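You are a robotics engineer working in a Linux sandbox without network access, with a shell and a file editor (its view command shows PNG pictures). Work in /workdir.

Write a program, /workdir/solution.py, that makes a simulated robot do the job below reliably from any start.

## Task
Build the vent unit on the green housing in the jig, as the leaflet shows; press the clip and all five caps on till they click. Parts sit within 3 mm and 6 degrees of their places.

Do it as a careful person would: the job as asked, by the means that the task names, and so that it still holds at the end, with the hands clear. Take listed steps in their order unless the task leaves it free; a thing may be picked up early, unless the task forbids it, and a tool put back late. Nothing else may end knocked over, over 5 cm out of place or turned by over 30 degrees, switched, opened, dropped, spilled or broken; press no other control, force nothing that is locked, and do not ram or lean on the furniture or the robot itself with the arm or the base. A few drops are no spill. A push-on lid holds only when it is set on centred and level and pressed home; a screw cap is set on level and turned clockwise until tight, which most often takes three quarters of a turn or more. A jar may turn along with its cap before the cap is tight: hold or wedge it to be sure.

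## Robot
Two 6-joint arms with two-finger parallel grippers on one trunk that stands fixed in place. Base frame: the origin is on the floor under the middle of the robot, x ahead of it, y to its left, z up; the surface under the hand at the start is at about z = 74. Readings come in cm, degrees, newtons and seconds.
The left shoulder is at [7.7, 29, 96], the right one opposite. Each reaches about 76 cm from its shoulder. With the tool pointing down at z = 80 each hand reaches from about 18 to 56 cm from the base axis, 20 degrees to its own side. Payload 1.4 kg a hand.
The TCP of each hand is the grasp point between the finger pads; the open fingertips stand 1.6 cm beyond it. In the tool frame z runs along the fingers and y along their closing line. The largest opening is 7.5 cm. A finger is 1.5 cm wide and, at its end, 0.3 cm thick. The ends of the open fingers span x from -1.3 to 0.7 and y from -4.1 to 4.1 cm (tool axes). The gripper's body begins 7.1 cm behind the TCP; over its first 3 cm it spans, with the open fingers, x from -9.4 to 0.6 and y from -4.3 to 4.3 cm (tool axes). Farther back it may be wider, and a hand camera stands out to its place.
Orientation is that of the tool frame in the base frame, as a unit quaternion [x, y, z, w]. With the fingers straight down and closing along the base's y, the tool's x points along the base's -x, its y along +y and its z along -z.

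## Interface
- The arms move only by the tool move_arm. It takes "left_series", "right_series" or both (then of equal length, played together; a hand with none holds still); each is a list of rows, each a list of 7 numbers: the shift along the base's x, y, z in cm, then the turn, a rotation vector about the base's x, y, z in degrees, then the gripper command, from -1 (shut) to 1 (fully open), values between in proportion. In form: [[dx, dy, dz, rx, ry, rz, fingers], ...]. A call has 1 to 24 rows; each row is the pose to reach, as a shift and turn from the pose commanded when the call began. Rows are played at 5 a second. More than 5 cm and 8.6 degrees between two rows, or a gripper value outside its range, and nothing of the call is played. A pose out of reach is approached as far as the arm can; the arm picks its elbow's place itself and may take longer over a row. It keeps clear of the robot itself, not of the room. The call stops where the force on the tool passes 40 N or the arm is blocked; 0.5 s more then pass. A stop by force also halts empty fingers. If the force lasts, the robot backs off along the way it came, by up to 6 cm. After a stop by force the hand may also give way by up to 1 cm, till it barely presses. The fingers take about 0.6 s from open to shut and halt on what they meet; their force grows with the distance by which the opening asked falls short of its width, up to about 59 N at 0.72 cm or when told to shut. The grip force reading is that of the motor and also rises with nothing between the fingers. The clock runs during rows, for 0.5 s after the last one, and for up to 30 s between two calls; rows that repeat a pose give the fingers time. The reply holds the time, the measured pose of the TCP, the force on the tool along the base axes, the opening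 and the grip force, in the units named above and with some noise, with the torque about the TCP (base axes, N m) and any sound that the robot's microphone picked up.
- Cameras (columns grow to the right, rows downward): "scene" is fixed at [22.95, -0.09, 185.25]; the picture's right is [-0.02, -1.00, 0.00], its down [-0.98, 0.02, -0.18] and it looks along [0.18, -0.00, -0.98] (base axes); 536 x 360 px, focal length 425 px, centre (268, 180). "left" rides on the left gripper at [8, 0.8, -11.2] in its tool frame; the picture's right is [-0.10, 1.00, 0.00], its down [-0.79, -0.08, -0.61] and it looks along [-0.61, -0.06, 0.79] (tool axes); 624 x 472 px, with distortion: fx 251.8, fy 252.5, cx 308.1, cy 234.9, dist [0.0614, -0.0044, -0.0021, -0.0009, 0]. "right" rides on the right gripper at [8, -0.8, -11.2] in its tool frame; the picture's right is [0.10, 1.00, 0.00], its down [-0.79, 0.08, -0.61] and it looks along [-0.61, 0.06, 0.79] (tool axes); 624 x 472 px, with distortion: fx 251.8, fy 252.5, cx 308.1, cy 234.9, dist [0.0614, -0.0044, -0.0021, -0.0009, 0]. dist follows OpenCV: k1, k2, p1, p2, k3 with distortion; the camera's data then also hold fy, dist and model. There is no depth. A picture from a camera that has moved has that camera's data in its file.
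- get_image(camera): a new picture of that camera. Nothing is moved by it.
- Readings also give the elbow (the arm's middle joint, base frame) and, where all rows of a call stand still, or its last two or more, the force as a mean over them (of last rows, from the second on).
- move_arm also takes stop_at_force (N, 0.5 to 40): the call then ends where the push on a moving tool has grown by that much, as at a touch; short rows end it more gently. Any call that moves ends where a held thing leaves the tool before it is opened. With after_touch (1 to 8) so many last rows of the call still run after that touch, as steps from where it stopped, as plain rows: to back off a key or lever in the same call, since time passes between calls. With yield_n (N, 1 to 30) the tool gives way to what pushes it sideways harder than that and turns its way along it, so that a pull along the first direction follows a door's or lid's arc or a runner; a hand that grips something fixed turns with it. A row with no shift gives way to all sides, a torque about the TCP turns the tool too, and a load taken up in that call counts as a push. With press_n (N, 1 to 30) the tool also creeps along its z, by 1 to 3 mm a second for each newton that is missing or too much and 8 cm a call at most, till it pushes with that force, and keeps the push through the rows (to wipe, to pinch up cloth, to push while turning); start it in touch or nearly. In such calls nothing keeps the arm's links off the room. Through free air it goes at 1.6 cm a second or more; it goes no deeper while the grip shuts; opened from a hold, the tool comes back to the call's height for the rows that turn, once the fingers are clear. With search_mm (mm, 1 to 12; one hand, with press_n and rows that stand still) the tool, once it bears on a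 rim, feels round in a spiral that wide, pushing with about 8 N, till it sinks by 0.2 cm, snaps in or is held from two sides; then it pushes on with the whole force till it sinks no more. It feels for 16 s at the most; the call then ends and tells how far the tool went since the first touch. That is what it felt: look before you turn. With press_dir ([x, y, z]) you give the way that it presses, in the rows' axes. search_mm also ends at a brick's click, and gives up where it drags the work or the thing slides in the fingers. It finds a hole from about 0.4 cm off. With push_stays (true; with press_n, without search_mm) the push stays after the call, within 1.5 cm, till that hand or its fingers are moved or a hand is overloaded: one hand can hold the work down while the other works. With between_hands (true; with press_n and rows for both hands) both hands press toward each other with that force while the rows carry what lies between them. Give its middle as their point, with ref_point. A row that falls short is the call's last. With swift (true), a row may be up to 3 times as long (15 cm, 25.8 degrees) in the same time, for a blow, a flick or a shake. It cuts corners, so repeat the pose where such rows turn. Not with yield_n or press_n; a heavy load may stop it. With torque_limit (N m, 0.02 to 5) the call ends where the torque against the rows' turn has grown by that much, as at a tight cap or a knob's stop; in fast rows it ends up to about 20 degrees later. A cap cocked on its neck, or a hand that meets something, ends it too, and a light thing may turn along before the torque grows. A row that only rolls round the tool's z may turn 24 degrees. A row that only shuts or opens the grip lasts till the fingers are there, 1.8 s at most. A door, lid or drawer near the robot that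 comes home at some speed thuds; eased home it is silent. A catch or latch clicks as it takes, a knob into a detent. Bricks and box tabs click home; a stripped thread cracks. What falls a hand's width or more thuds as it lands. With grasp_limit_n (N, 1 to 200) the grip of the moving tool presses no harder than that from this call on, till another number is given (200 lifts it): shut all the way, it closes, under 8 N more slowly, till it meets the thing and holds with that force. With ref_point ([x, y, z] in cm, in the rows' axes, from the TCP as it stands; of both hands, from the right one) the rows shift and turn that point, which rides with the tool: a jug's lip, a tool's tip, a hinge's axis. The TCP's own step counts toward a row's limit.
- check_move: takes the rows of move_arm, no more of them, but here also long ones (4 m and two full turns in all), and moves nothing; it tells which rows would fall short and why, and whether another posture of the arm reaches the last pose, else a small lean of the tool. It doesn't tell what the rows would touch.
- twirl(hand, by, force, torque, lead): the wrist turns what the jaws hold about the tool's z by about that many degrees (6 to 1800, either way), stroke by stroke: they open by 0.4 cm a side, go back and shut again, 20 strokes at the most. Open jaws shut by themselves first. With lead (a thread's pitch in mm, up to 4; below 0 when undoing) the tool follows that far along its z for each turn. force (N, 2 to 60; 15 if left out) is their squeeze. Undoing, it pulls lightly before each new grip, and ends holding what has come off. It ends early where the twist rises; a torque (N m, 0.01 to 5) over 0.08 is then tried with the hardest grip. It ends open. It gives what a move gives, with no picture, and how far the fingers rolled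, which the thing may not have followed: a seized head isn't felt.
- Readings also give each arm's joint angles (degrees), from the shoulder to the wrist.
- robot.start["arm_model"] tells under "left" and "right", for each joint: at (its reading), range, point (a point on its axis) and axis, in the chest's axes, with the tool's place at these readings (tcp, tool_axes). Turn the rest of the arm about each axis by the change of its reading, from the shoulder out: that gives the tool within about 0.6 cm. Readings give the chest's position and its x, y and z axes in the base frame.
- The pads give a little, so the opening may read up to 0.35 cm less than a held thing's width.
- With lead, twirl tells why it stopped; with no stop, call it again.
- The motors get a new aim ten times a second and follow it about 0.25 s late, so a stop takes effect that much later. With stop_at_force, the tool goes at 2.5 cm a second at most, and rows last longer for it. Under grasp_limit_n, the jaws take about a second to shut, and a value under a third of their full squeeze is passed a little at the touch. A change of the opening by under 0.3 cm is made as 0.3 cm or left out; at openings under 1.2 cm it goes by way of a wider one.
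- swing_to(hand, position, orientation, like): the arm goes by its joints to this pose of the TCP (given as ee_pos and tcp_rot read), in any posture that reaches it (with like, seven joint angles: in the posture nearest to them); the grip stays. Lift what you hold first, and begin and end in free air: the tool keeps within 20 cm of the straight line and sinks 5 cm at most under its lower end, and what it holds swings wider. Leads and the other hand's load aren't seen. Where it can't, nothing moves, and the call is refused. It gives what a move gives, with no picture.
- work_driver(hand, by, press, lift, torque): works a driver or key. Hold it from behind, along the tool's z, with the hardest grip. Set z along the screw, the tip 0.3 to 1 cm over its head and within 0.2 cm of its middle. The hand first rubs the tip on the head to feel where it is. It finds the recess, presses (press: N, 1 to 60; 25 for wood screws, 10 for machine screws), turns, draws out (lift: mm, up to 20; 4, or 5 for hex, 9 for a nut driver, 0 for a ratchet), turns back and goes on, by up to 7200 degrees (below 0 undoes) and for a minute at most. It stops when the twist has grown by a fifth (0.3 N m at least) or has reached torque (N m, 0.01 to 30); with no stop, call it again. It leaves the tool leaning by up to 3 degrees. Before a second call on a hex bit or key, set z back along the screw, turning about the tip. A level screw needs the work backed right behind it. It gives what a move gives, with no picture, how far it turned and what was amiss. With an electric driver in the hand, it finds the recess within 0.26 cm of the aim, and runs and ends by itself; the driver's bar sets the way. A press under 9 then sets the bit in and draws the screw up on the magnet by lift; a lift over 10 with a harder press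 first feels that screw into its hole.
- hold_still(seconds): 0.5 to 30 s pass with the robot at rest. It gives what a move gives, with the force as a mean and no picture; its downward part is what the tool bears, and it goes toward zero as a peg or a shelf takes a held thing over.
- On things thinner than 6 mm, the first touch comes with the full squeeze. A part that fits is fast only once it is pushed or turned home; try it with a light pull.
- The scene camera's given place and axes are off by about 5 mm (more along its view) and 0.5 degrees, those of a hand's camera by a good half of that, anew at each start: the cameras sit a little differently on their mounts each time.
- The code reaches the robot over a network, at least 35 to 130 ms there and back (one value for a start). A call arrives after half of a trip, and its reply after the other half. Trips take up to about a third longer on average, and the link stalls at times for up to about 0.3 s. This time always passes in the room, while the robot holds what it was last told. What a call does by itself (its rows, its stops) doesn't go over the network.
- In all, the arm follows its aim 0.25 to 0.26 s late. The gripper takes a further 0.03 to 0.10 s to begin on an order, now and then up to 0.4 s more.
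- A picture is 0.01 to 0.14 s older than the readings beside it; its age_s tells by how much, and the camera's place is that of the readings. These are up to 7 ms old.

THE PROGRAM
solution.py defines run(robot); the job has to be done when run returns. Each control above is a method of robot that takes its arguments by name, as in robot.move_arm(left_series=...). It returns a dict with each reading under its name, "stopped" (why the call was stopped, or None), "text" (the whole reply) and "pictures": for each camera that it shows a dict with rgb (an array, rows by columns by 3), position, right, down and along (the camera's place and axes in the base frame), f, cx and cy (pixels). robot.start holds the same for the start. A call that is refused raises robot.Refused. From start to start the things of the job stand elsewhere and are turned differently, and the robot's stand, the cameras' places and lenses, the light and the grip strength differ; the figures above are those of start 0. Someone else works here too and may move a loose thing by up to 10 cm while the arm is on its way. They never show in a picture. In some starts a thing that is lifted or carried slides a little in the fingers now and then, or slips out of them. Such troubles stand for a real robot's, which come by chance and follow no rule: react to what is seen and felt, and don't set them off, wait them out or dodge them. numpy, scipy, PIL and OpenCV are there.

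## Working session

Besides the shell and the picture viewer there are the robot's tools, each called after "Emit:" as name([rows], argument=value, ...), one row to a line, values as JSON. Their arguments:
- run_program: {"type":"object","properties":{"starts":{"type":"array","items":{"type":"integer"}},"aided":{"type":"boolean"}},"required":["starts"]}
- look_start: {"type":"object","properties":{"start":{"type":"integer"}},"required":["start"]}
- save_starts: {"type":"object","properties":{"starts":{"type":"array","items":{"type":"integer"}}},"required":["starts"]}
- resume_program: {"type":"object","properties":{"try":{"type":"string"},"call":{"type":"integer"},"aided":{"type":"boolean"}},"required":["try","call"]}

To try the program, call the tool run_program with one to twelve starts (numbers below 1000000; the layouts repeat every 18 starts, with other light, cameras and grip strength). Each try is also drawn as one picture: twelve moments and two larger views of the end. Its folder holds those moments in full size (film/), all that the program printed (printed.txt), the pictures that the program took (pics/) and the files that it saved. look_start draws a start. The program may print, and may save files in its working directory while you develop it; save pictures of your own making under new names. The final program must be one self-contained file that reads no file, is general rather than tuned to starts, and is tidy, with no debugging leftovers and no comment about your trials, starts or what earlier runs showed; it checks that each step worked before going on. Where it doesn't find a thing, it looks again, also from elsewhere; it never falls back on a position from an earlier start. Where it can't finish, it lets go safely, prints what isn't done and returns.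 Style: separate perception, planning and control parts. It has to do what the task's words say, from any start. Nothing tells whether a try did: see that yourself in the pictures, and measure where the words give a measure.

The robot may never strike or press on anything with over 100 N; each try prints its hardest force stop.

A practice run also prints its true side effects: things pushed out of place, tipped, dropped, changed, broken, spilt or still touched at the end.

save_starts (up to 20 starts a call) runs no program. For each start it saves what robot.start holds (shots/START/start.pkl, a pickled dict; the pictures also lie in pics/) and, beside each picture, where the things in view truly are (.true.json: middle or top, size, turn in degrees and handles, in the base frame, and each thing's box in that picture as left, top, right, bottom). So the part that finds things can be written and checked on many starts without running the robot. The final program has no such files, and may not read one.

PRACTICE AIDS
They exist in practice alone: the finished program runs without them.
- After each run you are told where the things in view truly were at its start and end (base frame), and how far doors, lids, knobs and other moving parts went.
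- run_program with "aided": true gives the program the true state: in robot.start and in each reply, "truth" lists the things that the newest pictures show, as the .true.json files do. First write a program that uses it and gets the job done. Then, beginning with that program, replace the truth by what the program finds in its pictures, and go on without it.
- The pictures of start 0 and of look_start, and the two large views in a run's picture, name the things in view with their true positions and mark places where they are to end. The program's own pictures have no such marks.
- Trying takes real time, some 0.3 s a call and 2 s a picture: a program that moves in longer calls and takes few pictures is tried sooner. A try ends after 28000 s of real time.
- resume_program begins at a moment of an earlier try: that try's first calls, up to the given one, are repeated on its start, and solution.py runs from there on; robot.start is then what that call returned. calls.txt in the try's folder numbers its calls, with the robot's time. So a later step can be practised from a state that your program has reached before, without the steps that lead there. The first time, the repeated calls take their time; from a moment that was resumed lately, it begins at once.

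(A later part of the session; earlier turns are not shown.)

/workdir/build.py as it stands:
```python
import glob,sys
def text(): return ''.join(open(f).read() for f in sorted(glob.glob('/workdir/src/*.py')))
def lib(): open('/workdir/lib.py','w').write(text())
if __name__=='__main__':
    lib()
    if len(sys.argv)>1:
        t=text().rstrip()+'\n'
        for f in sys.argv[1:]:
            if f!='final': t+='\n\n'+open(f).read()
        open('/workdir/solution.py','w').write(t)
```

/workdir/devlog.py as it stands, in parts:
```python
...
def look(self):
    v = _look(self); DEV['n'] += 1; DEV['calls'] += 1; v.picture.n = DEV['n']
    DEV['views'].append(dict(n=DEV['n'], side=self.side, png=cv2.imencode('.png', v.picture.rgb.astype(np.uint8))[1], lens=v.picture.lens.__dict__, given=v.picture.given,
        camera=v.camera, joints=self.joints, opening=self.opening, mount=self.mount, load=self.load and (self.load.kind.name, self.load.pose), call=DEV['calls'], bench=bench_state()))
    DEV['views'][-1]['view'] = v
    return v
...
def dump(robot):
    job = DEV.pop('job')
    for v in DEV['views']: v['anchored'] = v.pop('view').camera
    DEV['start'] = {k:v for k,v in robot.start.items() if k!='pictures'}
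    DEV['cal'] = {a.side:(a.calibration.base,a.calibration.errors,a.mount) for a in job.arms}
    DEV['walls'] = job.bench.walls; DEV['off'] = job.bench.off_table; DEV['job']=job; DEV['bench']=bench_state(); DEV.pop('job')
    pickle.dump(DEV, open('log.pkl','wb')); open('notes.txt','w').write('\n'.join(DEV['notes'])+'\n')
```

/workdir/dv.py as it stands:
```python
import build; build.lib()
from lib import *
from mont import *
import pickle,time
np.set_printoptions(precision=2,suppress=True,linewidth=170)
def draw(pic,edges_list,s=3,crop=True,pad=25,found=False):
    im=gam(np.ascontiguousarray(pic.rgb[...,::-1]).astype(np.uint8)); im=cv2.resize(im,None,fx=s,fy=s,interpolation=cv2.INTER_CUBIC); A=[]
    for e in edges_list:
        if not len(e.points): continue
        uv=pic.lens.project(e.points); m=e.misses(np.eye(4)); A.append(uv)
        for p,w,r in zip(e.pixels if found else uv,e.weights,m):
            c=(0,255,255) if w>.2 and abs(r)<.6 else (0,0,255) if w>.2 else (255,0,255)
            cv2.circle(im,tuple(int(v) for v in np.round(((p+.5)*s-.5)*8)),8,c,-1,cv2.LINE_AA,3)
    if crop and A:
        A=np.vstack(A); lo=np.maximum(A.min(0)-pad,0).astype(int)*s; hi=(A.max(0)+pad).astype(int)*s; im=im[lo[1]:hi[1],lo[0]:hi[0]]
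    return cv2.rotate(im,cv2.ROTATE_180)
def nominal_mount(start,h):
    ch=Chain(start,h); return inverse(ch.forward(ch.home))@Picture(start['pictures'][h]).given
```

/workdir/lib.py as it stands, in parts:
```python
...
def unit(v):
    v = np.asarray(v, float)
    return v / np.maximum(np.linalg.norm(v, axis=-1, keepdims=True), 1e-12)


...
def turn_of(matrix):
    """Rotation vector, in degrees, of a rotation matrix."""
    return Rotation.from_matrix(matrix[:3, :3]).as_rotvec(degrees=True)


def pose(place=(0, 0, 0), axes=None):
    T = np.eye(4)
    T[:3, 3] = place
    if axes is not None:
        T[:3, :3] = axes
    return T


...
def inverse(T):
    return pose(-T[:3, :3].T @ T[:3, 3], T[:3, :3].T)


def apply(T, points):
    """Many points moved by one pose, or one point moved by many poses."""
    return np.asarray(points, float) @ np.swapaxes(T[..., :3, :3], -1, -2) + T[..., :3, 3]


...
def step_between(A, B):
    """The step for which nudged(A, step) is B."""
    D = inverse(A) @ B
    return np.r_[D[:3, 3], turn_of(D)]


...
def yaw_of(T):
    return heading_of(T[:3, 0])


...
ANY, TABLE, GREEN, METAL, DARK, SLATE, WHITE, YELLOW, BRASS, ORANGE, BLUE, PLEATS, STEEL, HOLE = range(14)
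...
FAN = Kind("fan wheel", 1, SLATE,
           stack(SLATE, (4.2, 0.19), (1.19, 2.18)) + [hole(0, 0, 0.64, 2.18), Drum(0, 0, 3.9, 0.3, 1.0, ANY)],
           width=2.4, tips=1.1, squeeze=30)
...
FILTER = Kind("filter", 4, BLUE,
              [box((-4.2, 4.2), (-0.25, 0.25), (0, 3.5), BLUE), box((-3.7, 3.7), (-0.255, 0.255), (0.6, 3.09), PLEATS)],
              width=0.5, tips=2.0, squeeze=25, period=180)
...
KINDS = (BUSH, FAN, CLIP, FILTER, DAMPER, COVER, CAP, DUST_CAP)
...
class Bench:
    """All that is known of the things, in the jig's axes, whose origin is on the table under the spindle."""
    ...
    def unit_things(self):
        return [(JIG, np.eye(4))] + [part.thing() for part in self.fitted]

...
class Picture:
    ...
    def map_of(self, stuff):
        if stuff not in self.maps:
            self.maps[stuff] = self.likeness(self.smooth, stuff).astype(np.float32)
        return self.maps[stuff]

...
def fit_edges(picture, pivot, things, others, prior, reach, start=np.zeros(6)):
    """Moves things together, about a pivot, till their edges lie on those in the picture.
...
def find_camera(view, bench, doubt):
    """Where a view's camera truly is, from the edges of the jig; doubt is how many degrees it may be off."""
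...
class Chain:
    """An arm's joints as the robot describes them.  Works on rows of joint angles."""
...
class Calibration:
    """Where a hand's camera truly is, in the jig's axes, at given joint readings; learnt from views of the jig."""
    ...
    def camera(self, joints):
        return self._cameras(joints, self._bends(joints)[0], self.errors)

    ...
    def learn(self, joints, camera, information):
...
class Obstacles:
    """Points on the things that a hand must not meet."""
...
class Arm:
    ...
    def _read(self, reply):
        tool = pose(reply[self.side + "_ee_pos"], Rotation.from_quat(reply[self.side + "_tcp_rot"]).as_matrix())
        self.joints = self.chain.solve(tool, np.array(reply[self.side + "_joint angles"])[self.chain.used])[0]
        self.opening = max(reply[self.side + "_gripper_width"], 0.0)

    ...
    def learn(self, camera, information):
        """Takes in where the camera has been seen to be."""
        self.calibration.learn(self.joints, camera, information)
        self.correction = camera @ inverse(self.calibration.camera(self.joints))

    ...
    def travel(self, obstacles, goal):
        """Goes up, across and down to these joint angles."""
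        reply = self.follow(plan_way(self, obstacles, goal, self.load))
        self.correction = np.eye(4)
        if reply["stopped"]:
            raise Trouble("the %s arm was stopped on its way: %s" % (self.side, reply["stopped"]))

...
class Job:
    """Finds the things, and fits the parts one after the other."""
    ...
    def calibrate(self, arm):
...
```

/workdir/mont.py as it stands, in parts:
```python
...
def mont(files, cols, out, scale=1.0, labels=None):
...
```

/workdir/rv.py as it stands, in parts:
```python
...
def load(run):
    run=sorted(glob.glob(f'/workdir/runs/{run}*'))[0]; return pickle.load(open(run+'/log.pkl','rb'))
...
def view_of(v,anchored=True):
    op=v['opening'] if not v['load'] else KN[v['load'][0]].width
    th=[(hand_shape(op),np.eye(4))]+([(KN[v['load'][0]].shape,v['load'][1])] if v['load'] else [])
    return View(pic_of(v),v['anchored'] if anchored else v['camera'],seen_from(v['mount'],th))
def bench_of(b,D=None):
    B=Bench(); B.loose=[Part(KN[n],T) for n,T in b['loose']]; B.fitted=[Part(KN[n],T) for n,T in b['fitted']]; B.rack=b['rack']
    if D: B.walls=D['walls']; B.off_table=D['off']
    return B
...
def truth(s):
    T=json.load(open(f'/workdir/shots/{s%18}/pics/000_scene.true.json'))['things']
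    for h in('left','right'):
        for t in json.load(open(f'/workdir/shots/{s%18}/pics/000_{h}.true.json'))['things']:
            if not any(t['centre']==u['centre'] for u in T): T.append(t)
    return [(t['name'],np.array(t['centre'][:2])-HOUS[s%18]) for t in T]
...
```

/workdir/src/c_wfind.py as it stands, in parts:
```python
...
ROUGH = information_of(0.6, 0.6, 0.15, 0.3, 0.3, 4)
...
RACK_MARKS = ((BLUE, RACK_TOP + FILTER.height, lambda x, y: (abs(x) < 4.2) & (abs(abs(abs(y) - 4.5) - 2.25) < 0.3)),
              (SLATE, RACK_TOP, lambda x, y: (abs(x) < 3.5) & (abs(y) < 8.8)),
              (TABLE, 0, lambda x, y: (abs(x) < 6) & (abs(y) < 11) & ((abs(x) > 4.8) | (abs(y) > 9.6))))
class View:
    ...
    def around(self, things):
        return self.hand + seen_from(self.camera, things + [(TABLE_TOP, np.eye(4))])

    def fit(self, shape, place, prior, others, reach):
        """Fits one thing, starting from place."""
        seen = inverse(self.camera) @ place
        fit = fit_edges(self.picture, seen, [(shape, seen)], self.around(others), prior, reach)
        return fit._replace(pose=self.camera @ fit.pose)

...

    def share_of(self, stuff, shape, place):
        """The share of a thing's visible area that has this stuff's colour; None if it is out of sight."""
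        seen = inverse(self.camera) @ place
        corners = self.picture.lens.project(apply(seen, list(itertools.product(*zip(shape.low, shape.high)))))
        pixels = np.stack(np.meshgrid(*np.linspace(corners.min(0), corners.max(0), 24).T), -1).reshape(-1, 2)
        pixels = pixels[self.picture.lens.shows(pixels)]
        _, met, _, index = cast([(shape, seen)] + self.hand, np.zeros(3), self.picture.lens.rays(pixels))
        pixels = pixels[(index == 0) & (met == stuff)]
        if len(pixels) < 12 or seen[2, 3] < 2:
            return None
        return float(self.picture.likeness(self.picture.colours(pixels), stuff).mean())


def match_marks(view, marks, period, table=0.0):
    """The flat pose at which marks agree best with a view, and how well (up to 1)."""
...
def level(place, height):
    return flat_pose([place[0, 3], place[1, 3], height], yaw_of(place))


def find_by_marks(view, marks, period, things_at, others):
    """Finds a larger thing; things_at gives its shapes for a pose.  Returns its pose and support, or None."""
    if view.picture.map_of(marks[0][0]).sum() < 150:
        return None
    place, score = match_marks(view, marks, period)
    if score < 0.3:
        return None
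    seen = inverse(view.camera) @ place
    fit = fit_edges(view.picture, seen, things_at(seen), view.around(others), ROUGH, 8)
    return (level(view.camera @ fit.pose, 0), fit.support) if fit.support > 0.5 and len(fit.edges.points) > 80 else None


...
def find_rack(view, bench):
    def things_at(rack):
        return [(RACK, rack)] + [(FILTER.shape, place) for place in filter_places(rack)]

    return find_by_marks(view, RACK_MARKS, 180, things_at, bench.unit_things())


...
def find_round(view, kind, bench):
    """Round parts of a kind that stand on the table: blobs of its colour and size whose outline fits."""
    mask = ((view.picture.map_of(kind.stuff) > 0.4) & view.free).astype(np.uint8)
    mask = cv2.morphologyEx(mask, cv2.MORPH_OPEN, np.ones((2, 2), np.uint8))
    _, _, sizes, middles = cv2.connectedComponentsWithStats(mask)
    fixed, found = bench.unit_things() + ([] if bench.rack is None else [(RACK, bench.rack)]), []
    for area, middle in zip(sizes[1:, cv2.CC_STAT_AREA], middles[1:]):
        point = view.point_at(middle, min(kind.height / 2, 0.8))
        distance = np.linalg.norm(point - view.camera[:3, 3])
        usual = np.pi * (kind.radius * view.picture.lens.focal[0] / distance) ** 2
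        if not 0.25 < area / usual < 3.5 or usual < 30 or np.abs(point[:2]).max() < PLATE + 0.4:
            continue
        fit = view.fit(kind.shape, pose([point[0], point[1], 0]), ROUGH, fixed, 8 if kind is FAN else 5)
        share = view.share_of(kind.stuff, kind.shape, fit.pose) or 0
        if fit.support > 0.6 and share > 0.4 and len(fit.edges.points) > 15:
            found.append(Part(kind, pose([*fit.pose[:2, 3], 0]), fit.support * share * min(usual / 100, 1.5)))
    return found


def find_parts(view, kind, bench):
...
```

View /workdir/v/m.png

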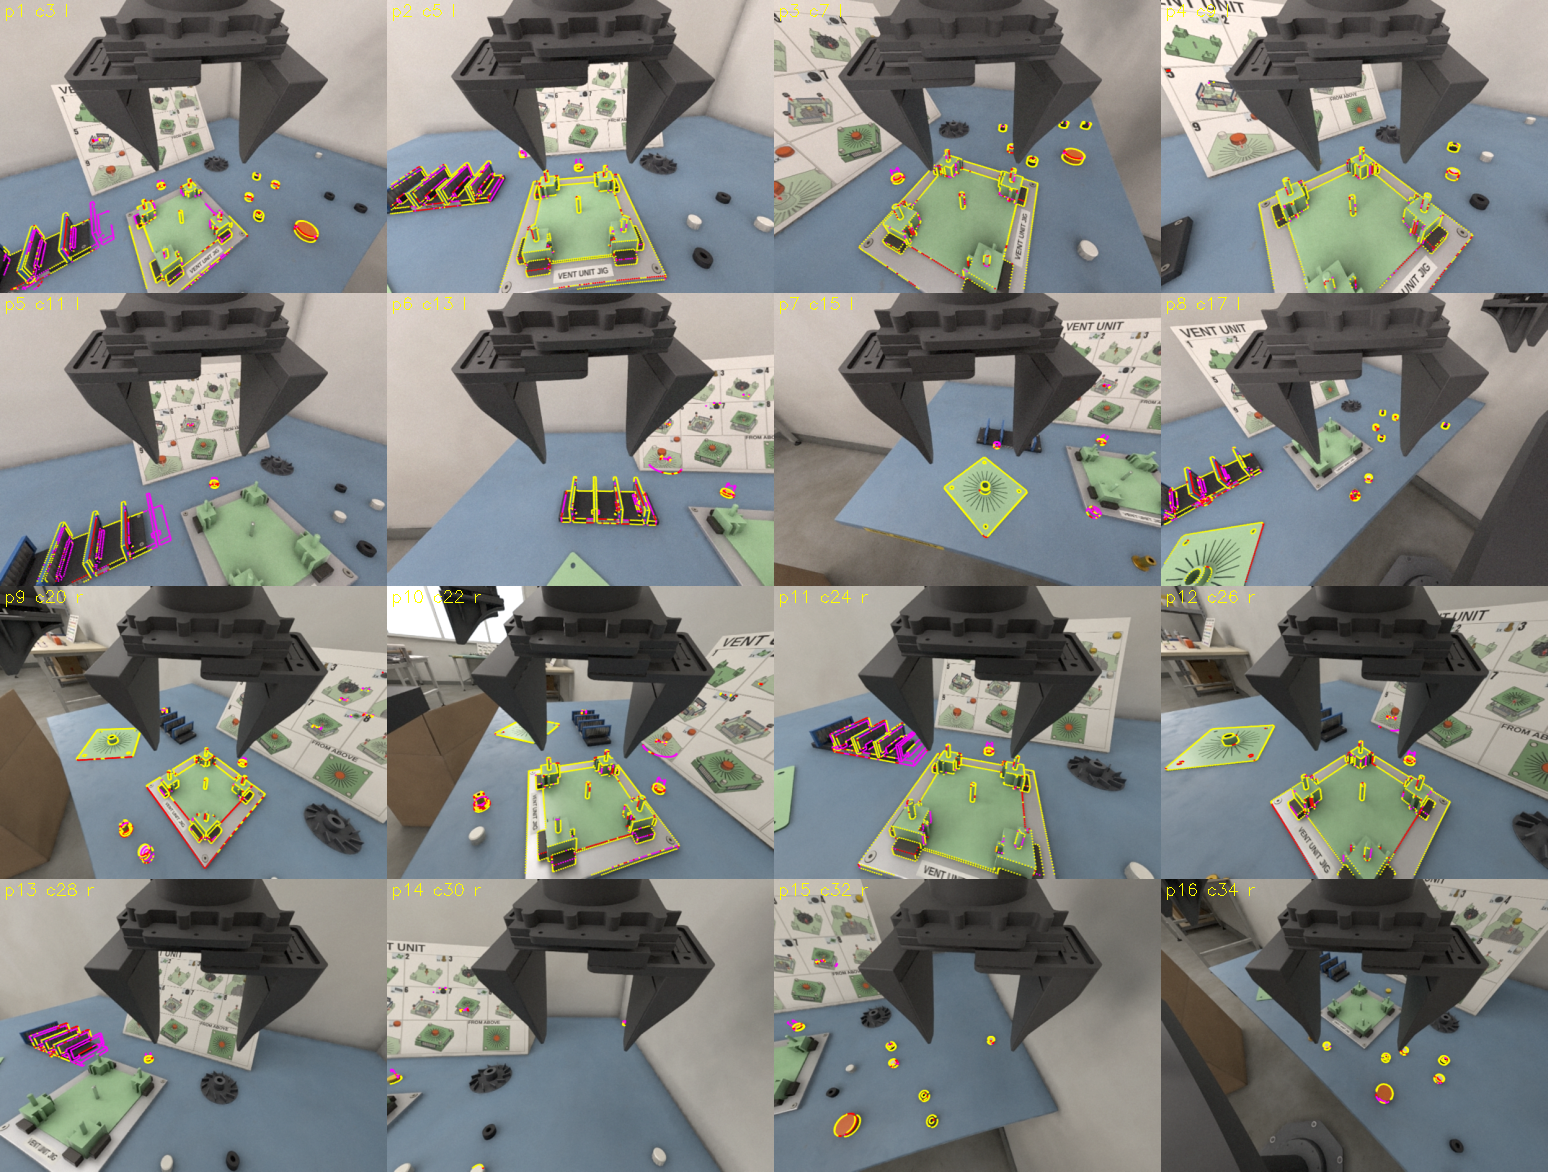

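```bash
cd /workdir; python3 - <<'E'
s=open('/workdir/src/c_wfind.py').read()
s=s.replace('''        distance = np.linalg.norm(point - view.camera[:3, 3])
        usual = np.pi * (kind.radius * view.picture.lens.focal[0] / distance) ** 2
''','''        seen = apply(inverse(view.camera), point)
        usual = np.pi * (kind.radius * view.picture.lens.focal[0]) ** 2 * np.linalg.norm(seen) / seen[2] ** 3
''')
open('/workdir/src/c_wfind.py','w').write(s)
E
cat > t8.py <<'E'
from rv import *
D=load('009_start0'); 
ims=[]
for n in (2,9,13,14,15,16):
    v=view_of(D['views'][n-1])
    m=np.dstack([v.picture.map_of(SLATE),v.picture.map_of(DARK),v.picture.map_of(WHITE)])*255
    ims.append(cv2.rotate(m.astype(np.uint8),cv2.ROTATE_180))
mont(ims,3,'v/m.png',.8)
v=view_of(D['views'][12]); B=Bench()
f=v.fit(FAN.shape,pose([13.2,-20.5,0]),ROUGH,B.unit_things(),8); print(f.support,f.pose[:3,3],len(f.edges.points),v.share_of(SLATE,FAN.shape,f.pose))
print(find_round(v,FAN,B))
cv2.imwrite('v/f.png',draw(v.picture,[f.edges],4))
E
python3 t8.py
```

```text
0.968944099378882 [ 13.35 -20.81  -0.  ] 175 0.9941861677281851
[]
```

View /workdir/v/m.png

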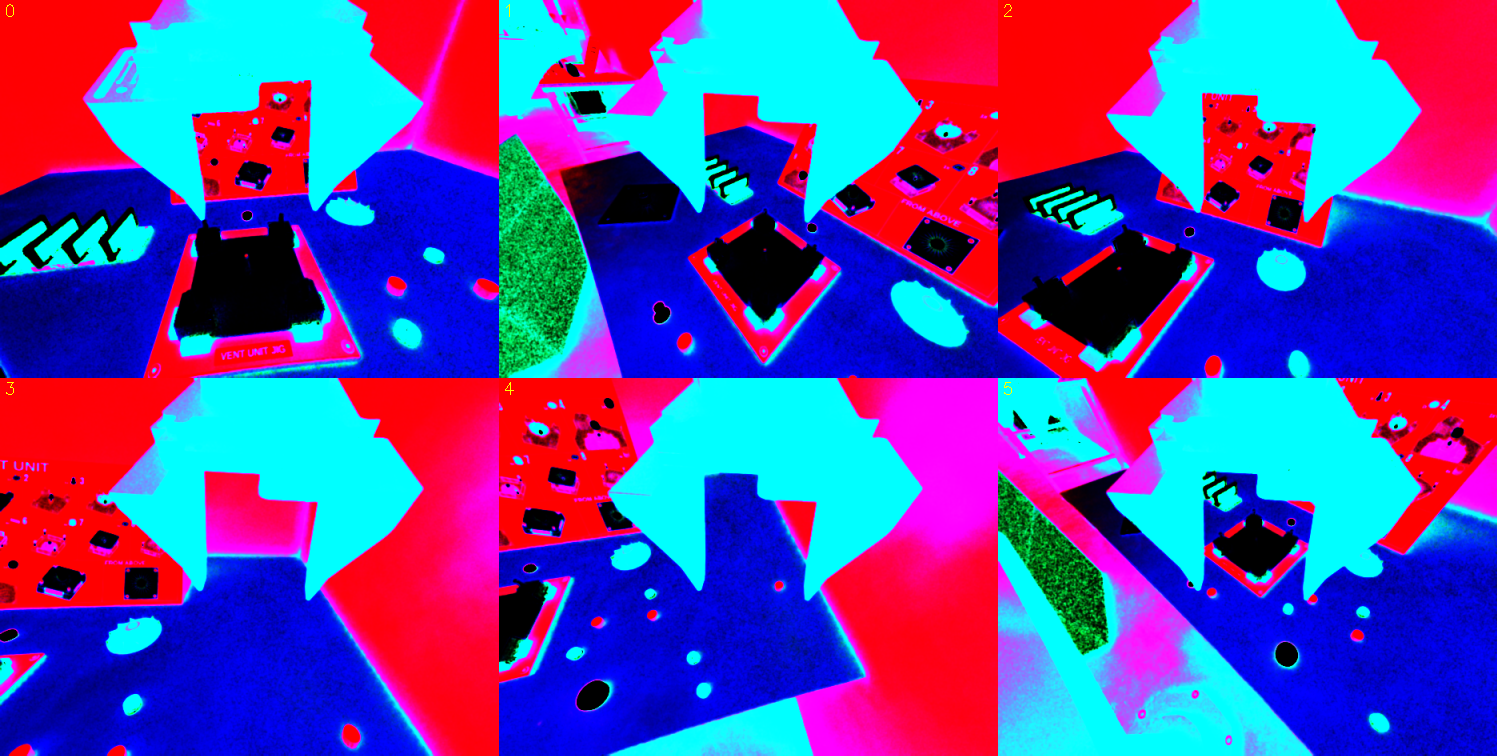

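```bash
cd /workdir; python3 - <<'E'
s=open('/workdir/src/c_wfind.py').read()
s=s.replace('''    mask = ((view.picture.map_of(kind.stuff) > 0.4) & view.free).astype(np.uint8)
''','''    mask = ((view.picture.map_of(kind.stuff) - view.picture.map_of(TABLE) > 0.4) & view.free).astype(np.uint8)
''')
s=s.replace('''def find_by_marks(view, marks, period, things_at, others):
    """Finds a larger thing; things_at gives its shapes for a pose.  Returns its pose and support, or None."""
    if view.picture.map_of(marks[0][0]).sum() < 150:
        return None
    place, score = match_marks(view, marks, period)
    if score < 0.3:
        return None
    seen = inverse(view.camera) @ place
    fit = fit_edges(view.picture, seen, things_at(seen), view.around(others), ROUGH, 8)
    return (level(view.camera @ fit.pose, 0), fit.support) if fit.support > 0.5 and len(fit.edges.points) > 80 else None
''','''def find_by_marks(view, marks, period, things_at, others, shifts=(0,)):
    """Finds a larger thing; things_at gives its shapes for a pose.  Returns its pose and a score, or None.

    shifts are steps along its y by which it could be mistaken.
    """
    if view.picture.map_of(marks[0][0]).sum() < 150:
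        return None
    place, score = match_marks(view, marks, period)
    if score < 0.3:
        return None
    starts = [inverse(view.camera) @ place @ pose([0, shift, 0]) for shift in shifts]
    fits = [fit_edges(view.picture, seen, things_at(seen), view.around(others), ROUGH, 8) for seen in starts]
    fit = max(fits, key=lambda fit: fit.support * (len(fit.edges.points) > 80))
    if fit.support < 0.5 or len(fit.edges.points) <= 80:
        return None
    return level(view.camera @ fit.pose, 0), fit.support * score * view.worth(place)
''')
s=s.replace('''    return find_by_marks(view, RACK_MARKS, 180, things_at, bench.unit_things())''','''    return find_by_marks(view, RACK_MARKS, 180, things_at, bench.unit_things(), (0, -4.5, 4.5))''')
s=s.replace('''fit.support * share * min(usual / 100, 1.5)))''','''fit.support * share * view.worth(fit.pose)))''')
s=s.replace('''    def share_of(self''','''    def worth(self, place):
        """How well this view can tell where a thing is: the more, the nearer and the more from above."""
        sight = self.camera[:3, 3] - place[:3, 3]
        return min(30 * sight[2] / (sight @ sight), 1.0)

    def share_of(self''')
open('/workdir/src/c_wfind.py','w').write(s)
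E
cat > t8.py <<'E'
from rv import *
for run,s in(('009_start0',0),('009_start6',6)):
    D=load(run); T=truth(s); B=Bench()
    views=[view_of(v) for v in D['views']]
    for n,v in enumerate(views):
        t=time.time(); r=find_rack(v,B)
        if r: print(n+1,'rack',r[0][:2,3]-[9,25.95],'%.1f %.2f'%(yaw_of(r[0]),r[1]),'%.2fs'%(time.time()-t))
    B.rack=pose([9,25.95,0])
    for n,v in enumerate(views):
        t=time.time(); o=[]
        for k in KINDS:
            if k is FILTER: continue
            for p in find_parts(v,k,B):
                d=min(T,key=lambda t:np.linalg.norm(t[1]-p.pose[:2,3])); e=p.pose[:2,3]-d[1]; u=unit(p.pose[:2,3]-v.camera[:2,3])
                o.append('%s%s %.2f'%(k.name.split()[-1][:4],'(%.2f %.2f)'%(e@u,e@[-u[1],u[0]]) if np.linalg.norm(e)<2 and d[0].split()[-1]==k.name.split()[-1] else '?(%.0f %.0f)'%tuple(p.pose[:2,3]),p.score))
        print(n+1,v.camera[:3,3].round(),'%.1fs'%(time.time()-t),' '.join(o))
E
python3 t8.py
```

```text
1 rack [0.03 0.03] -0.0 0.14 0.97s
2 rack [-0.01  0.04] -0.1 0.08 1.05s
5 rack [-0.06  0.47] 0.2 0.18 1.02s
6 rack [-0.48  0.84] 0.1 0.22 1.00s
8 rack [-0.51 -0.14] -0.2 0.12 0.88s
13 rack [ 0.13 -0.61] -0.2 0.04 0.97s
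1 [-21.   9.  31.] 1.0s whee(-0.06 0.01) 0.27 clip(0.10 -0.04) 0.30 damp(0.03 0.03) 0.51 damp(0.20 -0.08) 0.29 damp(0.17 -0.04) 0.31 damp(0.16 -0.01) 0.30 cap(0.18 -0.02) 0.45 cap(0.31 0.01) 0.37 cap(0.78 0.02) 0.19 cap?(-15 -20) 0.41
2 [-19.   0.  23.] 0.9s bush?(14 -1) 0.14 whee(-0.10 -0.01) 0.32 clip(0.12 -0.01) 0.32 damp(0.01 0.02) 0.70 damp(0.13 -0.03) 0.41 cap(0.26 -0.03) 0.40 cap(0.15 -0.02) 0.61 cap?(23 15) 0.18
3 [-7. 11. 22.] 1.0s whee(-0.04 0.00) 0.32 clip(0.17 0.01) 0.51 damp(0.00 0.02) 0.53 damp(0.19 0.02) 0.29 damp(0.15 -0.05) 0.22 damp(0.14 -0.00) 0.24 cap(0.06 -0.06) 0.80 cap(0.21 -0.07) 0.38 cap?(-15 -20) 0.34
4 [-11.   6.  19.] 0.8s whee(-0.05 -0.02) 0.33 damp(0.02 0.02) 0.63 damp(0.19 -0.02) 0.33 cap(0.23 -0.01) 0.52 cap(0.35 -0.00) 0.37 cap(0.90 0.03) 0.13
5 [-12.  15.  28.] 1.0s whee(-0.50 0.25) 0.29 clip(-0.14 0.34) 0.36 damp(-0.48 0.09) 0.46 damp(-0.44 0.15) 0.30 cap(-0.30 0.10) 0.42 cap(-0.30 0.12) 0.33
6 [-15.  29.  28.] 1.0s clip(-1.21 0.28) 0.28
7 [-29.  30.  34.] 0.8s bush(-0.99 -0.50) 0.40 clip(-1.61 -0.03) 0.20 cove(-0.92 0.49) 0.66
8 [-30.  15.  34.] 0.9s bush(-0.43 -0.37) 0.55 clip?(-17 4) 0.29 damp(-0.39 -0.48) 0.37 damp(-0.16 -0.68) 0.25 damp(-0.48 -0.58) 0.24 cove(-0.48 0.22) 0.24 cap(-0.32 -0.45) 0.57 cap(-0.32 -0.51) 0.31 cap(-0.24 -0.54) 0.29
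9 [-17. -14.  32.] 1.0s bush(0.15 0.07) 0.50 bush?(14 -1) 0.18 whee(-0.06 -0.07) 0.46 clip?(-16 4) 0.38 clip(0.04 -0.04) 0.32 damp?(14 38) 0.10 cove(0.23 0.09) 0.27 cap(0.13 0.11) 0.60
10 [ -7. -17.  23.] 1.3s bush(0.06 0.00) 0.45 whee?(10 21) 0.20 clip(0.08 -0.06) 0.42 damp?(14 42) 0.04 cove(0.54 0.07) 0.09 cap(0.11 0.00) 0.45
11 [-15.  -2.  20.] 0.9s whee(-0.10 -0.02) 0.37 clip(0.09 -0.03) 0.36 cap(0.09 -0.03) 0.78
12 [-12.  -9.  22.] 1.1s whee?(9 21) 0.24 whee?(414 -9) 0.00 clip(0.11 -0.01) 0.39 cove(0.55 0.08) 0.25
13 [-12. -25.  28.] 0.7s bush?(14 -1) 0.17 whee(0.07 -0.33) 0.56 whee?(10 20) 0.14 clip(-0.15 -0.45) 0.28 damp(0.23 -0.29) 0.79 cap(-0.00 -0.32) 0.83
14 [-15. -39.  28.] 0.9s whee(-0.37 -0.46) 0.40 clip(-0.90 -0.45) 0.20 damp(-0.28 -0.46) 0.61 cap(-0.23 -0.34) 0.74 cap(-0.45 -0.32) 0.53 cap(0.64 -0.27) 0.76
15 [-25. -41.  36.] 0.9s whee(-0.88 -0.31) 0.33 clip(-1.36 -0.25) 0.16 damp(-0.54 -0.22) 0.77 damp(-0.46 -0.34) 0.69 damp(-0.73 -0.13) 0.38 damp(-0.60 -0.36) 0.40 cap(-0.68 -0.20) 0.33 cap(-0.50 -0.35) 0.40 cap(0.26 -0.52) 0.51 cap?(-15 -20) 0.43
16 [-26. -21.  36.] 0.9s whee(-0.44 -0.53) 0.22 damp(-0.02 -0.17) 0.62 damp(-0.17 -0.03) 0.45 damp(-0.19 0.08) 0.59 cap(-0.03 -0.07) 0.51 cap(-0.17 0.09) 0.52 cap(-0.08 0.33) 0.47 cap?(-15 -20) 0.51
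1 rack [-0.01  0.06] -0.0 0.18 1.02s
6 rack [-0.32  0.5 ] -0.1 0.21 0.93s
7 rack [-0.62  0.27] -0.3 0.20 1.00s
8 rack [-0.06 -0.3 ] -0.3 0.10 0.92s
9 rack [-0.1  -0.48] 0.6 0.06 1.06s
10 rack [-0.05 -0.23] 0.2 0.08 0.93s
11 rack [-0.08 -0.05] -0.1 0.08 0.92s
12 rack [-0.02  0.  ] 0.1 0.08 0.97s
1 [-15.   7.  34.] 0.9s whee(0.01 -0.01) 0.52 clip(0.33 -0.00) 0.22 damp(0.12 -0.07) 0.38 damp(0.15 -0.02) 0.36 damp(0.19 0.01) 0.30 cap(0.10 -0.05) 0.53 cap(0.33 -0.02) 0.34 cap(0.20 -0.03) 0.37 cap(0.63 -0.05) 0.22
2 [-18.  -3.  23.] 0.7s bush(0.06 -0.02) 0.30 damp(0.09 0.00) 0.32 cove(0.08 0.01) 0.29 cap(0.16 0.00) 0.40 cap?(16 -30) 0.20
3 [-4.  5. 25.] 0.9s whee(-0.04 0.01) 0.54 clip(0.24 0.05) 0.22 damp(0.06 -0.02) 0.76 damp(0.15 -0.05) 0.35 cap(0.15 -0.05) 0.68 cap(0.14 -0.02) 0.55
4 [-12.   5.  19.] 0.8s whee?(203 69) 0.01 whee?(196 75) 0.01 damp(0.17 0.01) 0.30 damp(0.22 0.02) 0.25 cap(0.13 -0.04) 0.83 cap(0.39 -0.02) 0.25 cap(0.18 -0.02) 0.41 cap(0.82 -0.02) 0.16
5 [-4.  4. 28.] 1.1s bush(-0.10 0.08) 0.43 clip?(10 -18) 0.22 damp(-0.13 0.09) 0.34 cap(0.03 0.09) 0.59 cap?(16 -30) 0.26
6 [-7. 19. 28.] 1.1s whee?(44 25) 0.11
7 [-17.  21.  36.] 0.9s bush(-1.39 -0.45) 0.21 whee?(19 22) 0.23 clip?(9 -17) 0.13 damp?(6 35) 0.32 cove(-0.57 0.28) 0.77 cap(-1.08 -0.39) 0.27
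8 [-18.   1.  36.] 0.8s bush(0.11 -0.39) 0.25 whee(0.18 -0.25) 0.59 clip(0.62 -0.31) 0.21 damp(0.03 -0.23) 0.77 damp(0.37 -0.31) 0.44 damp(0.35 -0.35) 0.32 cove(-0.20 -0.10) 0.18 cap(0.19 -0.27) 0.57 cap(0.13 -0.34) 0.40
9 [-13. -16.  32.] 1.0s bush(-0.01 -0.02) 0.51 damp(0.04 0.04) 0.74 cove(0.24 0.01) 0.34 cap(0.06 -0.01) 0.44
10 [ -3. -19.  23.] 1.0s whee?(8 21) 0.17 damp(0.05 0.04) 0.60 damp?(13 42) 0.05 damp?(8 42) 0.05 cove(0.41 0.04) 0.20
11 [-14.  -6.  20.] 0.8s bush(-0.02 -0.00) 0.40 cove(0.41 -0.02) 0.36 cap(0.12 -0.00) 0.46
12 [ -9. -12.  22.] 0.8s whee?(9 21) 0.23 cove(0.37 0.01) 0.32 cap(0.09 -0.01) 0.52
13 [ -4. -35.  28.] 0.8s bush(-0.85 -0.26) 0.57 cap(-0.93 -0.19) 0.37 cap?(16 -31) 0.54
14 [ -7. -50.  28.] 0.4s cap?(15 -31) 0.37
15 [-16. -51.  36.] 0.8s bush?(-11 -43) 0.41 bush?(8 -20) 0.24 clip(-1.40 0.43) 0.55 clip?(8 -20) 0.14 damp(-1.59 0.48) 0.50 damp(-1.82 -0.01) 0.41 cap(-1.63 0.25) 0.39 cap(-1.28 -0.85) 0.56 cap?(10 -15) 0.13 cap?(15 -31) 0.29
16 [-18. -32.  36.] 0.8s bush(-0.49 0.24) 0.35 whee(-0.34 0.29) 0.70 clip(-0.07 -0.30) 0.57 clip?(9 -18) 0.22 damp(-0.37 0.20) 0.78 damp(-0.35 -0.02) 0.66 damp(-0.37 0.03) 0.52 damp(-0.15 0.54) 0.40 cove(-0.17 0.56) 0.12 cap(-0.04 -0.24) 0.51 cap(-0.32 0.02) 0.56 cap(-0.15 0.46) 0.48 cap(-0.46 0.31) 0.27 cap?(16 -30) 0.35
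```

```bash
cd /workdir; cat > t9.py <<'E'
from rv import *
for run,s in(('009_start0',0),('009_start6',6)):
    D=load(run); B=bench_of(D['bench'],D); B.loose=[p for p in B.loose if p.kind is not FAN]
    for side in('left','right'):
        ch=Chain(D['start'],side); base,err,mount=D['cal'][side]; cal=Calibration(ch,base,mount); obs=[]
        for v in D['views']:
            if v['side']!=side: continue
            V=view_of(v); 
            if len(obs)>=4: V.camera=cal.camera(v['joints'])
            f=find_camera(V,B,3); ok=f.support>.5 and len(f.edges.points)>60
            print(v['n'],v['joints'].round(),'%.2f'%f.support,len(f.edges.points),step_between(cal.camera(v['joints']),f.pose),'sd',np.sqrt(np.diag(np.linalg.inv(f.information)))[[0,2,3]])
            if ok: cal.learn(v['joints'],f.pose,f.information); obs.append((v['joints'],f.pose))
        print('errors',cal.errors[:12])
        print('resid',np.array([step_between(cal.camera(q),c) for q,c in obs]))
E
python3 t9.py
```

```text
1 [31. 23. 76. 63. 90.  2.] 0.88 1036 [-2.86 -1.34 -1.15 -6.19  1.64 -0.44] sd [0.08 0.04 0.14]
2 [ 34.  38.  72.  55. 103.  31.] 0.96 1077 [ 0.13 -0.06 -0.02  0.19  0.05 -0.05] sd [0.05 0.02 0.08]
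3 [ 26.  58.  41.  74.  81. -34.] 0.92 948 [-0.28 -0.22 -0.22  0.45  0.17  0.01] sd [0.04 0.02 0.11]
4 [28. 55. 53. 58. 89. -3.] 0.90 877 [0.09 0.12 0.02 0.17 0.05 0.03] sd [0.03 0.02 0.1 ]
5 [18. 37. 62. 62. 89. -2.] 0.93 800 [-0.22  0.15  0.16  0.05 -0.17 -0.1 ] sd [0.08 0.05 0.14]
6 [-6. 27. 77. 57. 90.  1.] 0.82 374 [ 1.12  0.15 -1.13 -0.5  -0.78 -0.52] sd [0.35 0.3  0.27]
7 [-14.   7.  94.  76.  90.   3.] 0.73 906 [ 0.48  0.89 -0.86  0.12  0.02  0.47] sd [0.11 0.19 0.21]
8 [33.  9. 92. 77. 89. -5.] 0.87 786 [-0.49 -0.56  0.13 -0.59  0.96  0.29] sd [0.17 0.11 0.28]
errors [ 0.06 -0.05 -0.34 -6.11  0.19  0.91  0.    0.6  -0.1  -0.14  0.05 -0.  ]
resid [[ 0.02 -0.05  0.11 -0.09 -0.03  0.  ]
 [-0.    0.   -0.02  0.05  0.04  0.  ]
 [-0.06 -0.06 -0.03  0.04  0.14  0.  ]
 [ 0.09  0.08  0.    0.11  0.11  0.04]
 [-0.18  0.07  0.07  0.08 -0.03 -0.02]
 [ 1.06  0.15 -1.06 -0.42 -0.69 -0.45]
 [ 0.33  0.76 -0.92  0.3   0.03  0.44]
 [-0.56 -0.43  0.14 -0.54  0.9   0.21]]
9 [39. 40. 51. 71. 90.  1.] 0.84 973 [-0.23 -0.58 -1.41  1.53  3.29 -3.01] sd [0.09 0.05 0.19]
10 [ 33.  46.  59.  53.  76. -29.] 0.95 1045 [-0.09 -0.25 -0.09 -0.28 -0.   -0.28] sd [0.05 0.02 0.09]
11 [ 42.  58.  42.  57. 104.  36.] 0.96 962 [-0.11 -0.04  0.16  0.19 -0.15 -0.07] sd [0.03 0.02 0.08]
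12 [39. 59. 37. 62. 91.  5.] 0.81 938 [-0.05 -0.05  0.01 -0.2   0.28  0.04] sd [0.04 0.02 0.12]
13 [19. 30. 73. 51. 91.  5.] 0.76 1058 [ 0.12 -0.09 -0.12 -0.17  0.29  0.28] sd [0.05 0.04 0.11]
14 [-6. 20. 88. 46. 92.  6.] 0.73 74 [-0.03  0.12  0.07 -0.07 -0.43 -0.09] sd [1.   1.01 1.  ]
15 [-16.  15.  85.  79.  91.   7.] 0.63 476 [-1.54  0.08  0.71  0.45  1.65  0.65] sd [0.53 0.42 0.5 ]
16 [37. 20. 78. 80. 91.  5.] 0.84 734 [-0.05  0.17 -0.08  0.27 -0.35  0.18] sd [0.2  0.16 0.32]
errors [ 0.01 -0.3  -0.31  1.1  -0.87 -4.54  0.    0.95  0.11  0.2  -0.04 -0.  ]
resid [[ 0.03  0.11 -0.03  0.22 -0.12 -0.07]
 [-0.    0.    0.    0.05  0.06 -0.05]
 [ 0.05  0.02  0.05  0.09 -0.14 -0.08]
 [-0.02 -0.02  0.01 -0.12  0.21 -0.03]
 [ 0.13 -0.07 -0.02 -0.06  0.27  0.2 ]
 [ 0.13  0.02  0.01 -0.   -0.36 -0.08]
 [-1.46  0.16  0.81  0.67  1.63  0.57]
 [-0.01  0.19 -0.07  0.24 -0.27  0.2 ]]
1 [23. 12. 90. 68. 90.  1.] 0.83 994 [ 0.61  0.08 -0.09  0.15 -1.01 -0.19] sd [0.09 0.05 0.18]
2 [ 32.   7. 117.  37. 107.  39.] 0.93 1154 [-0.06 -0.11  0.01  0.2   0.14  0.49] sd [0.05 0.02 0.08]
3 [ 27.  39.  76.  65.  91. -24.] 0.94 890 [ 0.02  0.08  0.07  0.29  0.12 -0.14] sd [0.05 0.03 0.12]
4 [ 24.  21. 111.  28.  91.   2.] 0.89 927 [-0.03 -0.06 -0.05  0.01  0.02  0.03] sd [0.03 0.02 0.09]
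5 [19. 27. 78. 49. 91.  2.] 0.96 326 [ 0.05 -0.08 -0.01 -0.23 -0.29 -0.16] sd [0.17 0.09 0.29]
6 [-6. 17. 92. 45. 92.  2.] 0.92 327 [-0.19  0.55 -0.17  0.31  0.21 -0.23] sd [0.11 0.16 0.29]
7 [-17.  12.  89.  78.  91.   2.] 0.77 1092 [ 0.18  0.06 -0.01 -0.17 -0.35 -0.4 ] sd [0.08 0.08 0.13]
8 [38. 17. 84. 79. 91.  2.] 0.85 919 [-0.08 -0.09  0.03 -0.13  0.42  0.1 ] sd [0.11 0.07 0.17]
errors [-0.07  0.21  0.09  0.51 -1.38 -0.7   0.    0.32 -0.03  0.4   0.02  0.  ]
resid [[ 0.   -0.07 -0.02 -0.1  -0.02  0.04]
 [ 0.   -0.01  0.02  0.05 -0.06  0.07]
 [-0.    0.03  0.04  0.1   0.01 -0.01]
 [-0.06 -0.06  0.   -0.    0.11  0.12]
 [ 0.12 -0.11 -0.02 -0.22 -0.13 -0.  ]
 [-0.16  0.43 -0.24  0.39  0.41  0.07]
 [ 0.11  0.01 -0.   -0.07 -0.22 -0.23]
 [-0.08 -0.07  0.04 -0.1   0.36  0.07]]
9 [52. 47. 38. 77. 90.  1.] 0.83 959 [ 0.37  0.11  0.4  -0.66 -0.59 -2.25] sd [0.08 0.04 0.17]
10 [ 45.  47.  56.  57.  74. -32.] 0.94 1155 [-0.19 -0.11 -0.2  -0.08  0.1  -0.15] sd [0.05 0.02 0.08]
11 [ 55.  60.  38.  62. 101.  32.] 0.96 995 [-0.34 -0.24  0.1  -0.01 -0.19 -0.01] sd [0.03 0.02 0.09]
12 [52. 63. 29. 69. 88.  2.] 0.91 947 [ 0.01  0.08  0.03  0.   -0.   -0.12] sd [0.04 0.02 0.11]
13 [18. 28. 76. 52. 88.  2.] 0.84 495 [-0.18 -0.49 -0.07 -1.54  0.6   0.57] sd [0.12 0.19 0.22]
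14 [-7. 19. 88. 49. 89.  2.] 0.00 0 [ 0.  0.  0.  0.  0. -0.] sd [1.15 1.15 3.  ]
15 [-15.  15.  85.  80.  86.   2.] 0.97 55 [ 0.03  0.13 -0.06 -0.55  0.07  0.52] sd [1.1  1.09 0.89]
16 [37. 18. 81. 83. 88.  2.] 0.83 447 [-1.03 -1.12  0.07 -1.14  0.45  0.32] sd [0.28 0.25 0.41]
errors [-0.02 -0.04 -0.03 -1.51  1.39 -1.6   0.    1.09 -0.22 -0.25 -0.04  0.  ]
resid [[ 0.16  0.03 -0.01  0.1  -0.08 -0.04]
 [-0.05  0.02 -0.02  0.05  0.09 -0.02]
 [ 0.02 -0.05  0.06  0.04 -0.18 -0.03]
 [ 0.03  0.06  0.03  0.04 -0.05 -0.14]
 [-0.11 -0.61 -0.13 -1.3   0.47  0.4 ]
 [-0.88 -1.01  0.03 -1.14  0.54  0.44]]
```

```bash
cd /workdir; cat > x_tr.py <<'E'
def run(robot):
    job=Job(robot); arm=job.arms[0]
    job.calibrate(arm)
    def meas(tag):
        v=arm.look(); f=find_camera(v,job.bench,3); c=arm.calibration.camera(arm.joints)
        T=f.pose@inverse(arm.mount); C=c@inverse(arm.mount)
        print(tag,arm.joints.round(),'%.2f'%f.support,len(f.edges.points),'dcam',(f.pose-c)[:3,3],'dtcp',(T-C)[:3,3],turn_of(T@inverse(C)))
    Q=[[-14,7,94,76,90,3],[33,9,92,77,89,-5],[10,8,93,76,90,0],[-14,7,94,76,115,35],[-14,30,94,50,115,35],[10,30,94,50,100,10],[33,30,94,50,90,0],[-14,7,94,76,90,3]]
    for q in Q:
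        arm.travel(Obstacles(job.bench),np.array(q,float)); meas('now ')
        arm._read(robot.hold_still(seconds=3)); meas('3s  ')
    dump(robot)
E
python3 build.py devlog.py x_tr.py
```

```text
(no output)
```

Emit:
run_program(starts=[0], aided=true)

```text
start 0: the program ran to its end; ended at 76 s after 41 calls; force stops 0; side effects: none; picture: runs/010_start0/film.png
truly, at the start (base frame, cm): brass bush middle [35.5, 9.0, 75.2], turned 87.0 degrees; fan wheel middle [65.0, -15.2, 75.1], turned 89.0 degrees; pleated filter middle [60.8, 38.0, 76.9], turned 0.0 degrees; rubber damper middle [52.8, -20.4, 74.6], turned -59.0 degrees; pleated filter middle [60.8, 33.5, 76.9], turned 0.0 degrees; rubber damper middle [43.9, -9.7, 74.6], turned -68.0 degrees; pleated filter middle [60.8, 29.0, 76.9], turned 0.0 degrees; rubber damper middle [38.4, -28.3, 74.6], turned -94.0 degrees; pleated filter middle [60.8, 24.5, 76.9], turned 0.0 degrees; rubber damper middle [33.5, -29.6, 74.6], turned 98.0 degrees; slotted vent cover middle [42.5, 35.9, 75.0], turned -126.0 degrees; spindle clip middle [65.6, 4.6, 74.5], turned 120.0 degrees; corner cap middle [36.4, 3.7, 74.7], turned 148.0 degrees; corner cap middle [48.3, -46.4, 74.7], turned 6.0 degrees; corner cap middle [47.6, -21.4, 74.7], turned -20.0 degrees; corner cap middle [48.6, -12.1, 74.7], turned 91.0 degrees
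truly, at the end (base frame, cm): brass bush middle [35.5, 9.0, 75.2], turned 87.0 degrees; fan wheel middle [65.0, -15.2, 75.1], turned 89.0 degrees; pleated filter middle [60.8, 38.0, 76.9], turned 0.0 degrees; rubber damper middle [52.8, -20.4, 74.6], turned -59.0 degrees; pleated filter middle [60.8, 33.5, 76.9], turned 0.0 degrees; rubber damper middle [43.9, -9.7, 74.6], turned -68.0 degrees; pleated filter middle [60.8, 29.0, 76.9], turned 0.0 degrees; rubber damper middle [38.4, -28.3, 74.6], turned -94.0 degrees; pleated filter middle [60.8, 24.5, 76.9], turned 0.0 degrees; rubber damper middle [33.5, -29.6, 74.6], turned 98.0 degrees; slotted vent cover middle [42.5, 35.9, 75.0], turned -126.0 degrees; spindle clip middle [65.6, 4.6, 74.5], turned 120.0 degrees; corner cap middle [36.4, 3.7, 74.7], turned 148.0 degrees; corner cap middle [48.3, -46.4, 74.7], turned 6.0 degrees; corner cap middle [47.6, -21.4, 74.7], turned -20.0 degrees; corner cap middle [48.6, -12.1, 74.7], turned 91.0 degrees
now  [-14.   7.  94.  76.  90.   3.] 0.74 896 dcam [0.11 0.35 0.86] dtcp [0.16 0.33 0.91] [ 0.09 -0.3  -0.24]
3s   [-14.   7.  94.  76.  90.   3.] 0.73 899 dcam [0.13 0.37 0.86] dtcp [0.18 0.35 0.9 ] [ 0.04 -0.24 -0.21]
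now  [33.  9. 92. 77. 89. -5.] 0.85 784 dcam [-0.56 -0.21 -0.43] dtcp [-0.3  -0.1  -0.32] [ 0.3  -1.24  0.49]
3s   [33.  9. 92. 77. 89. -5.] 0.85 784 dcam [-0.54 -0.16 -0.42] dtcp [-0.29 -0.08 -0.31] [ 0.18 -1.19  0.45]
now  [10.  8. 93. 76. 90. -0.] 0.85 846 dcam [-0.1  -0.25  0.4 ] dtcp [ 0.   -0.18  0.47] [ 0.45 -0.62 -0.02]
3s   [10.  8. 93. 76. 90. -0.] 0.85 846 dcam [-0.03 -0.32  0.43] dtcp [ 0.06 -0.24  0.5 ] [ 0.54 -0.56 -0.  ]
now  [-14.   7.  94.  76. 115.  35.] 0.00 0 dcam [0. 0. 0.] dtcp [0. 0. 0.] [-0. -0. -0.]
3s   [-14.   7.  94.  76. 115.  35.] 0.00 0 dcam [0. 0. 0.] dtcp [0. 0. 0.] [ 0. -0. -0.]
now  [-14.  30.  94.  50. 115.  35.] 0.00 0 dcam [0. 0. 0.] dtcp [0. 0. 0.] [-0.  0.  0.]
3s   [-14.  30.  94.  50. 115.  35.] 0.00 0 dcam [0. 0. 0.] dtcp [0. 0. 0.] [0. 0. 0.]
now  [ 10.  30.  94.  50. 100.  10.] 0.73 855 dcam [-0.07  0.19  1.23] dtcp [-0.11  0.27  1.19] [0.53 0.31 0.03]
3s   [ 10.  30.  94.  50. 100.  10.] 0.74 854 dcam [-0.06  0.26  1.22] dtcp [-0.1   0.31  1.17] [ 0.5   0.31 -0.09]
now  [33. 30. 94. 50. 90. -0.] 0.84 876 dcam [ 0.17  0.13 -0.02] dtcp [0.22 0.13 0.03] [ 0.   -0.36 -0.03]
3s   [33. 30. 94. 50. 90. -0.] 0.85 878 dcam [0.21 0.22 0.02] dtcp [0.27 0.22 0.07] [-0.02 -0.35  0.06]
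now  [-14.   7.  94.  76.  90.   3.] 0.74 882 dcam [0.25 0.43 1.21] dtcp [0.26 0.42 1.22] [ 0.22 -0.01 -0.26]
3s   [-14.   7.  94.  76.  90.   3.] 0.73 881 dcam [0.18 0.42 1.09] dtcp [0.21 0.41 1.11] [ 0.15 -0.13 -0.2 ]
```

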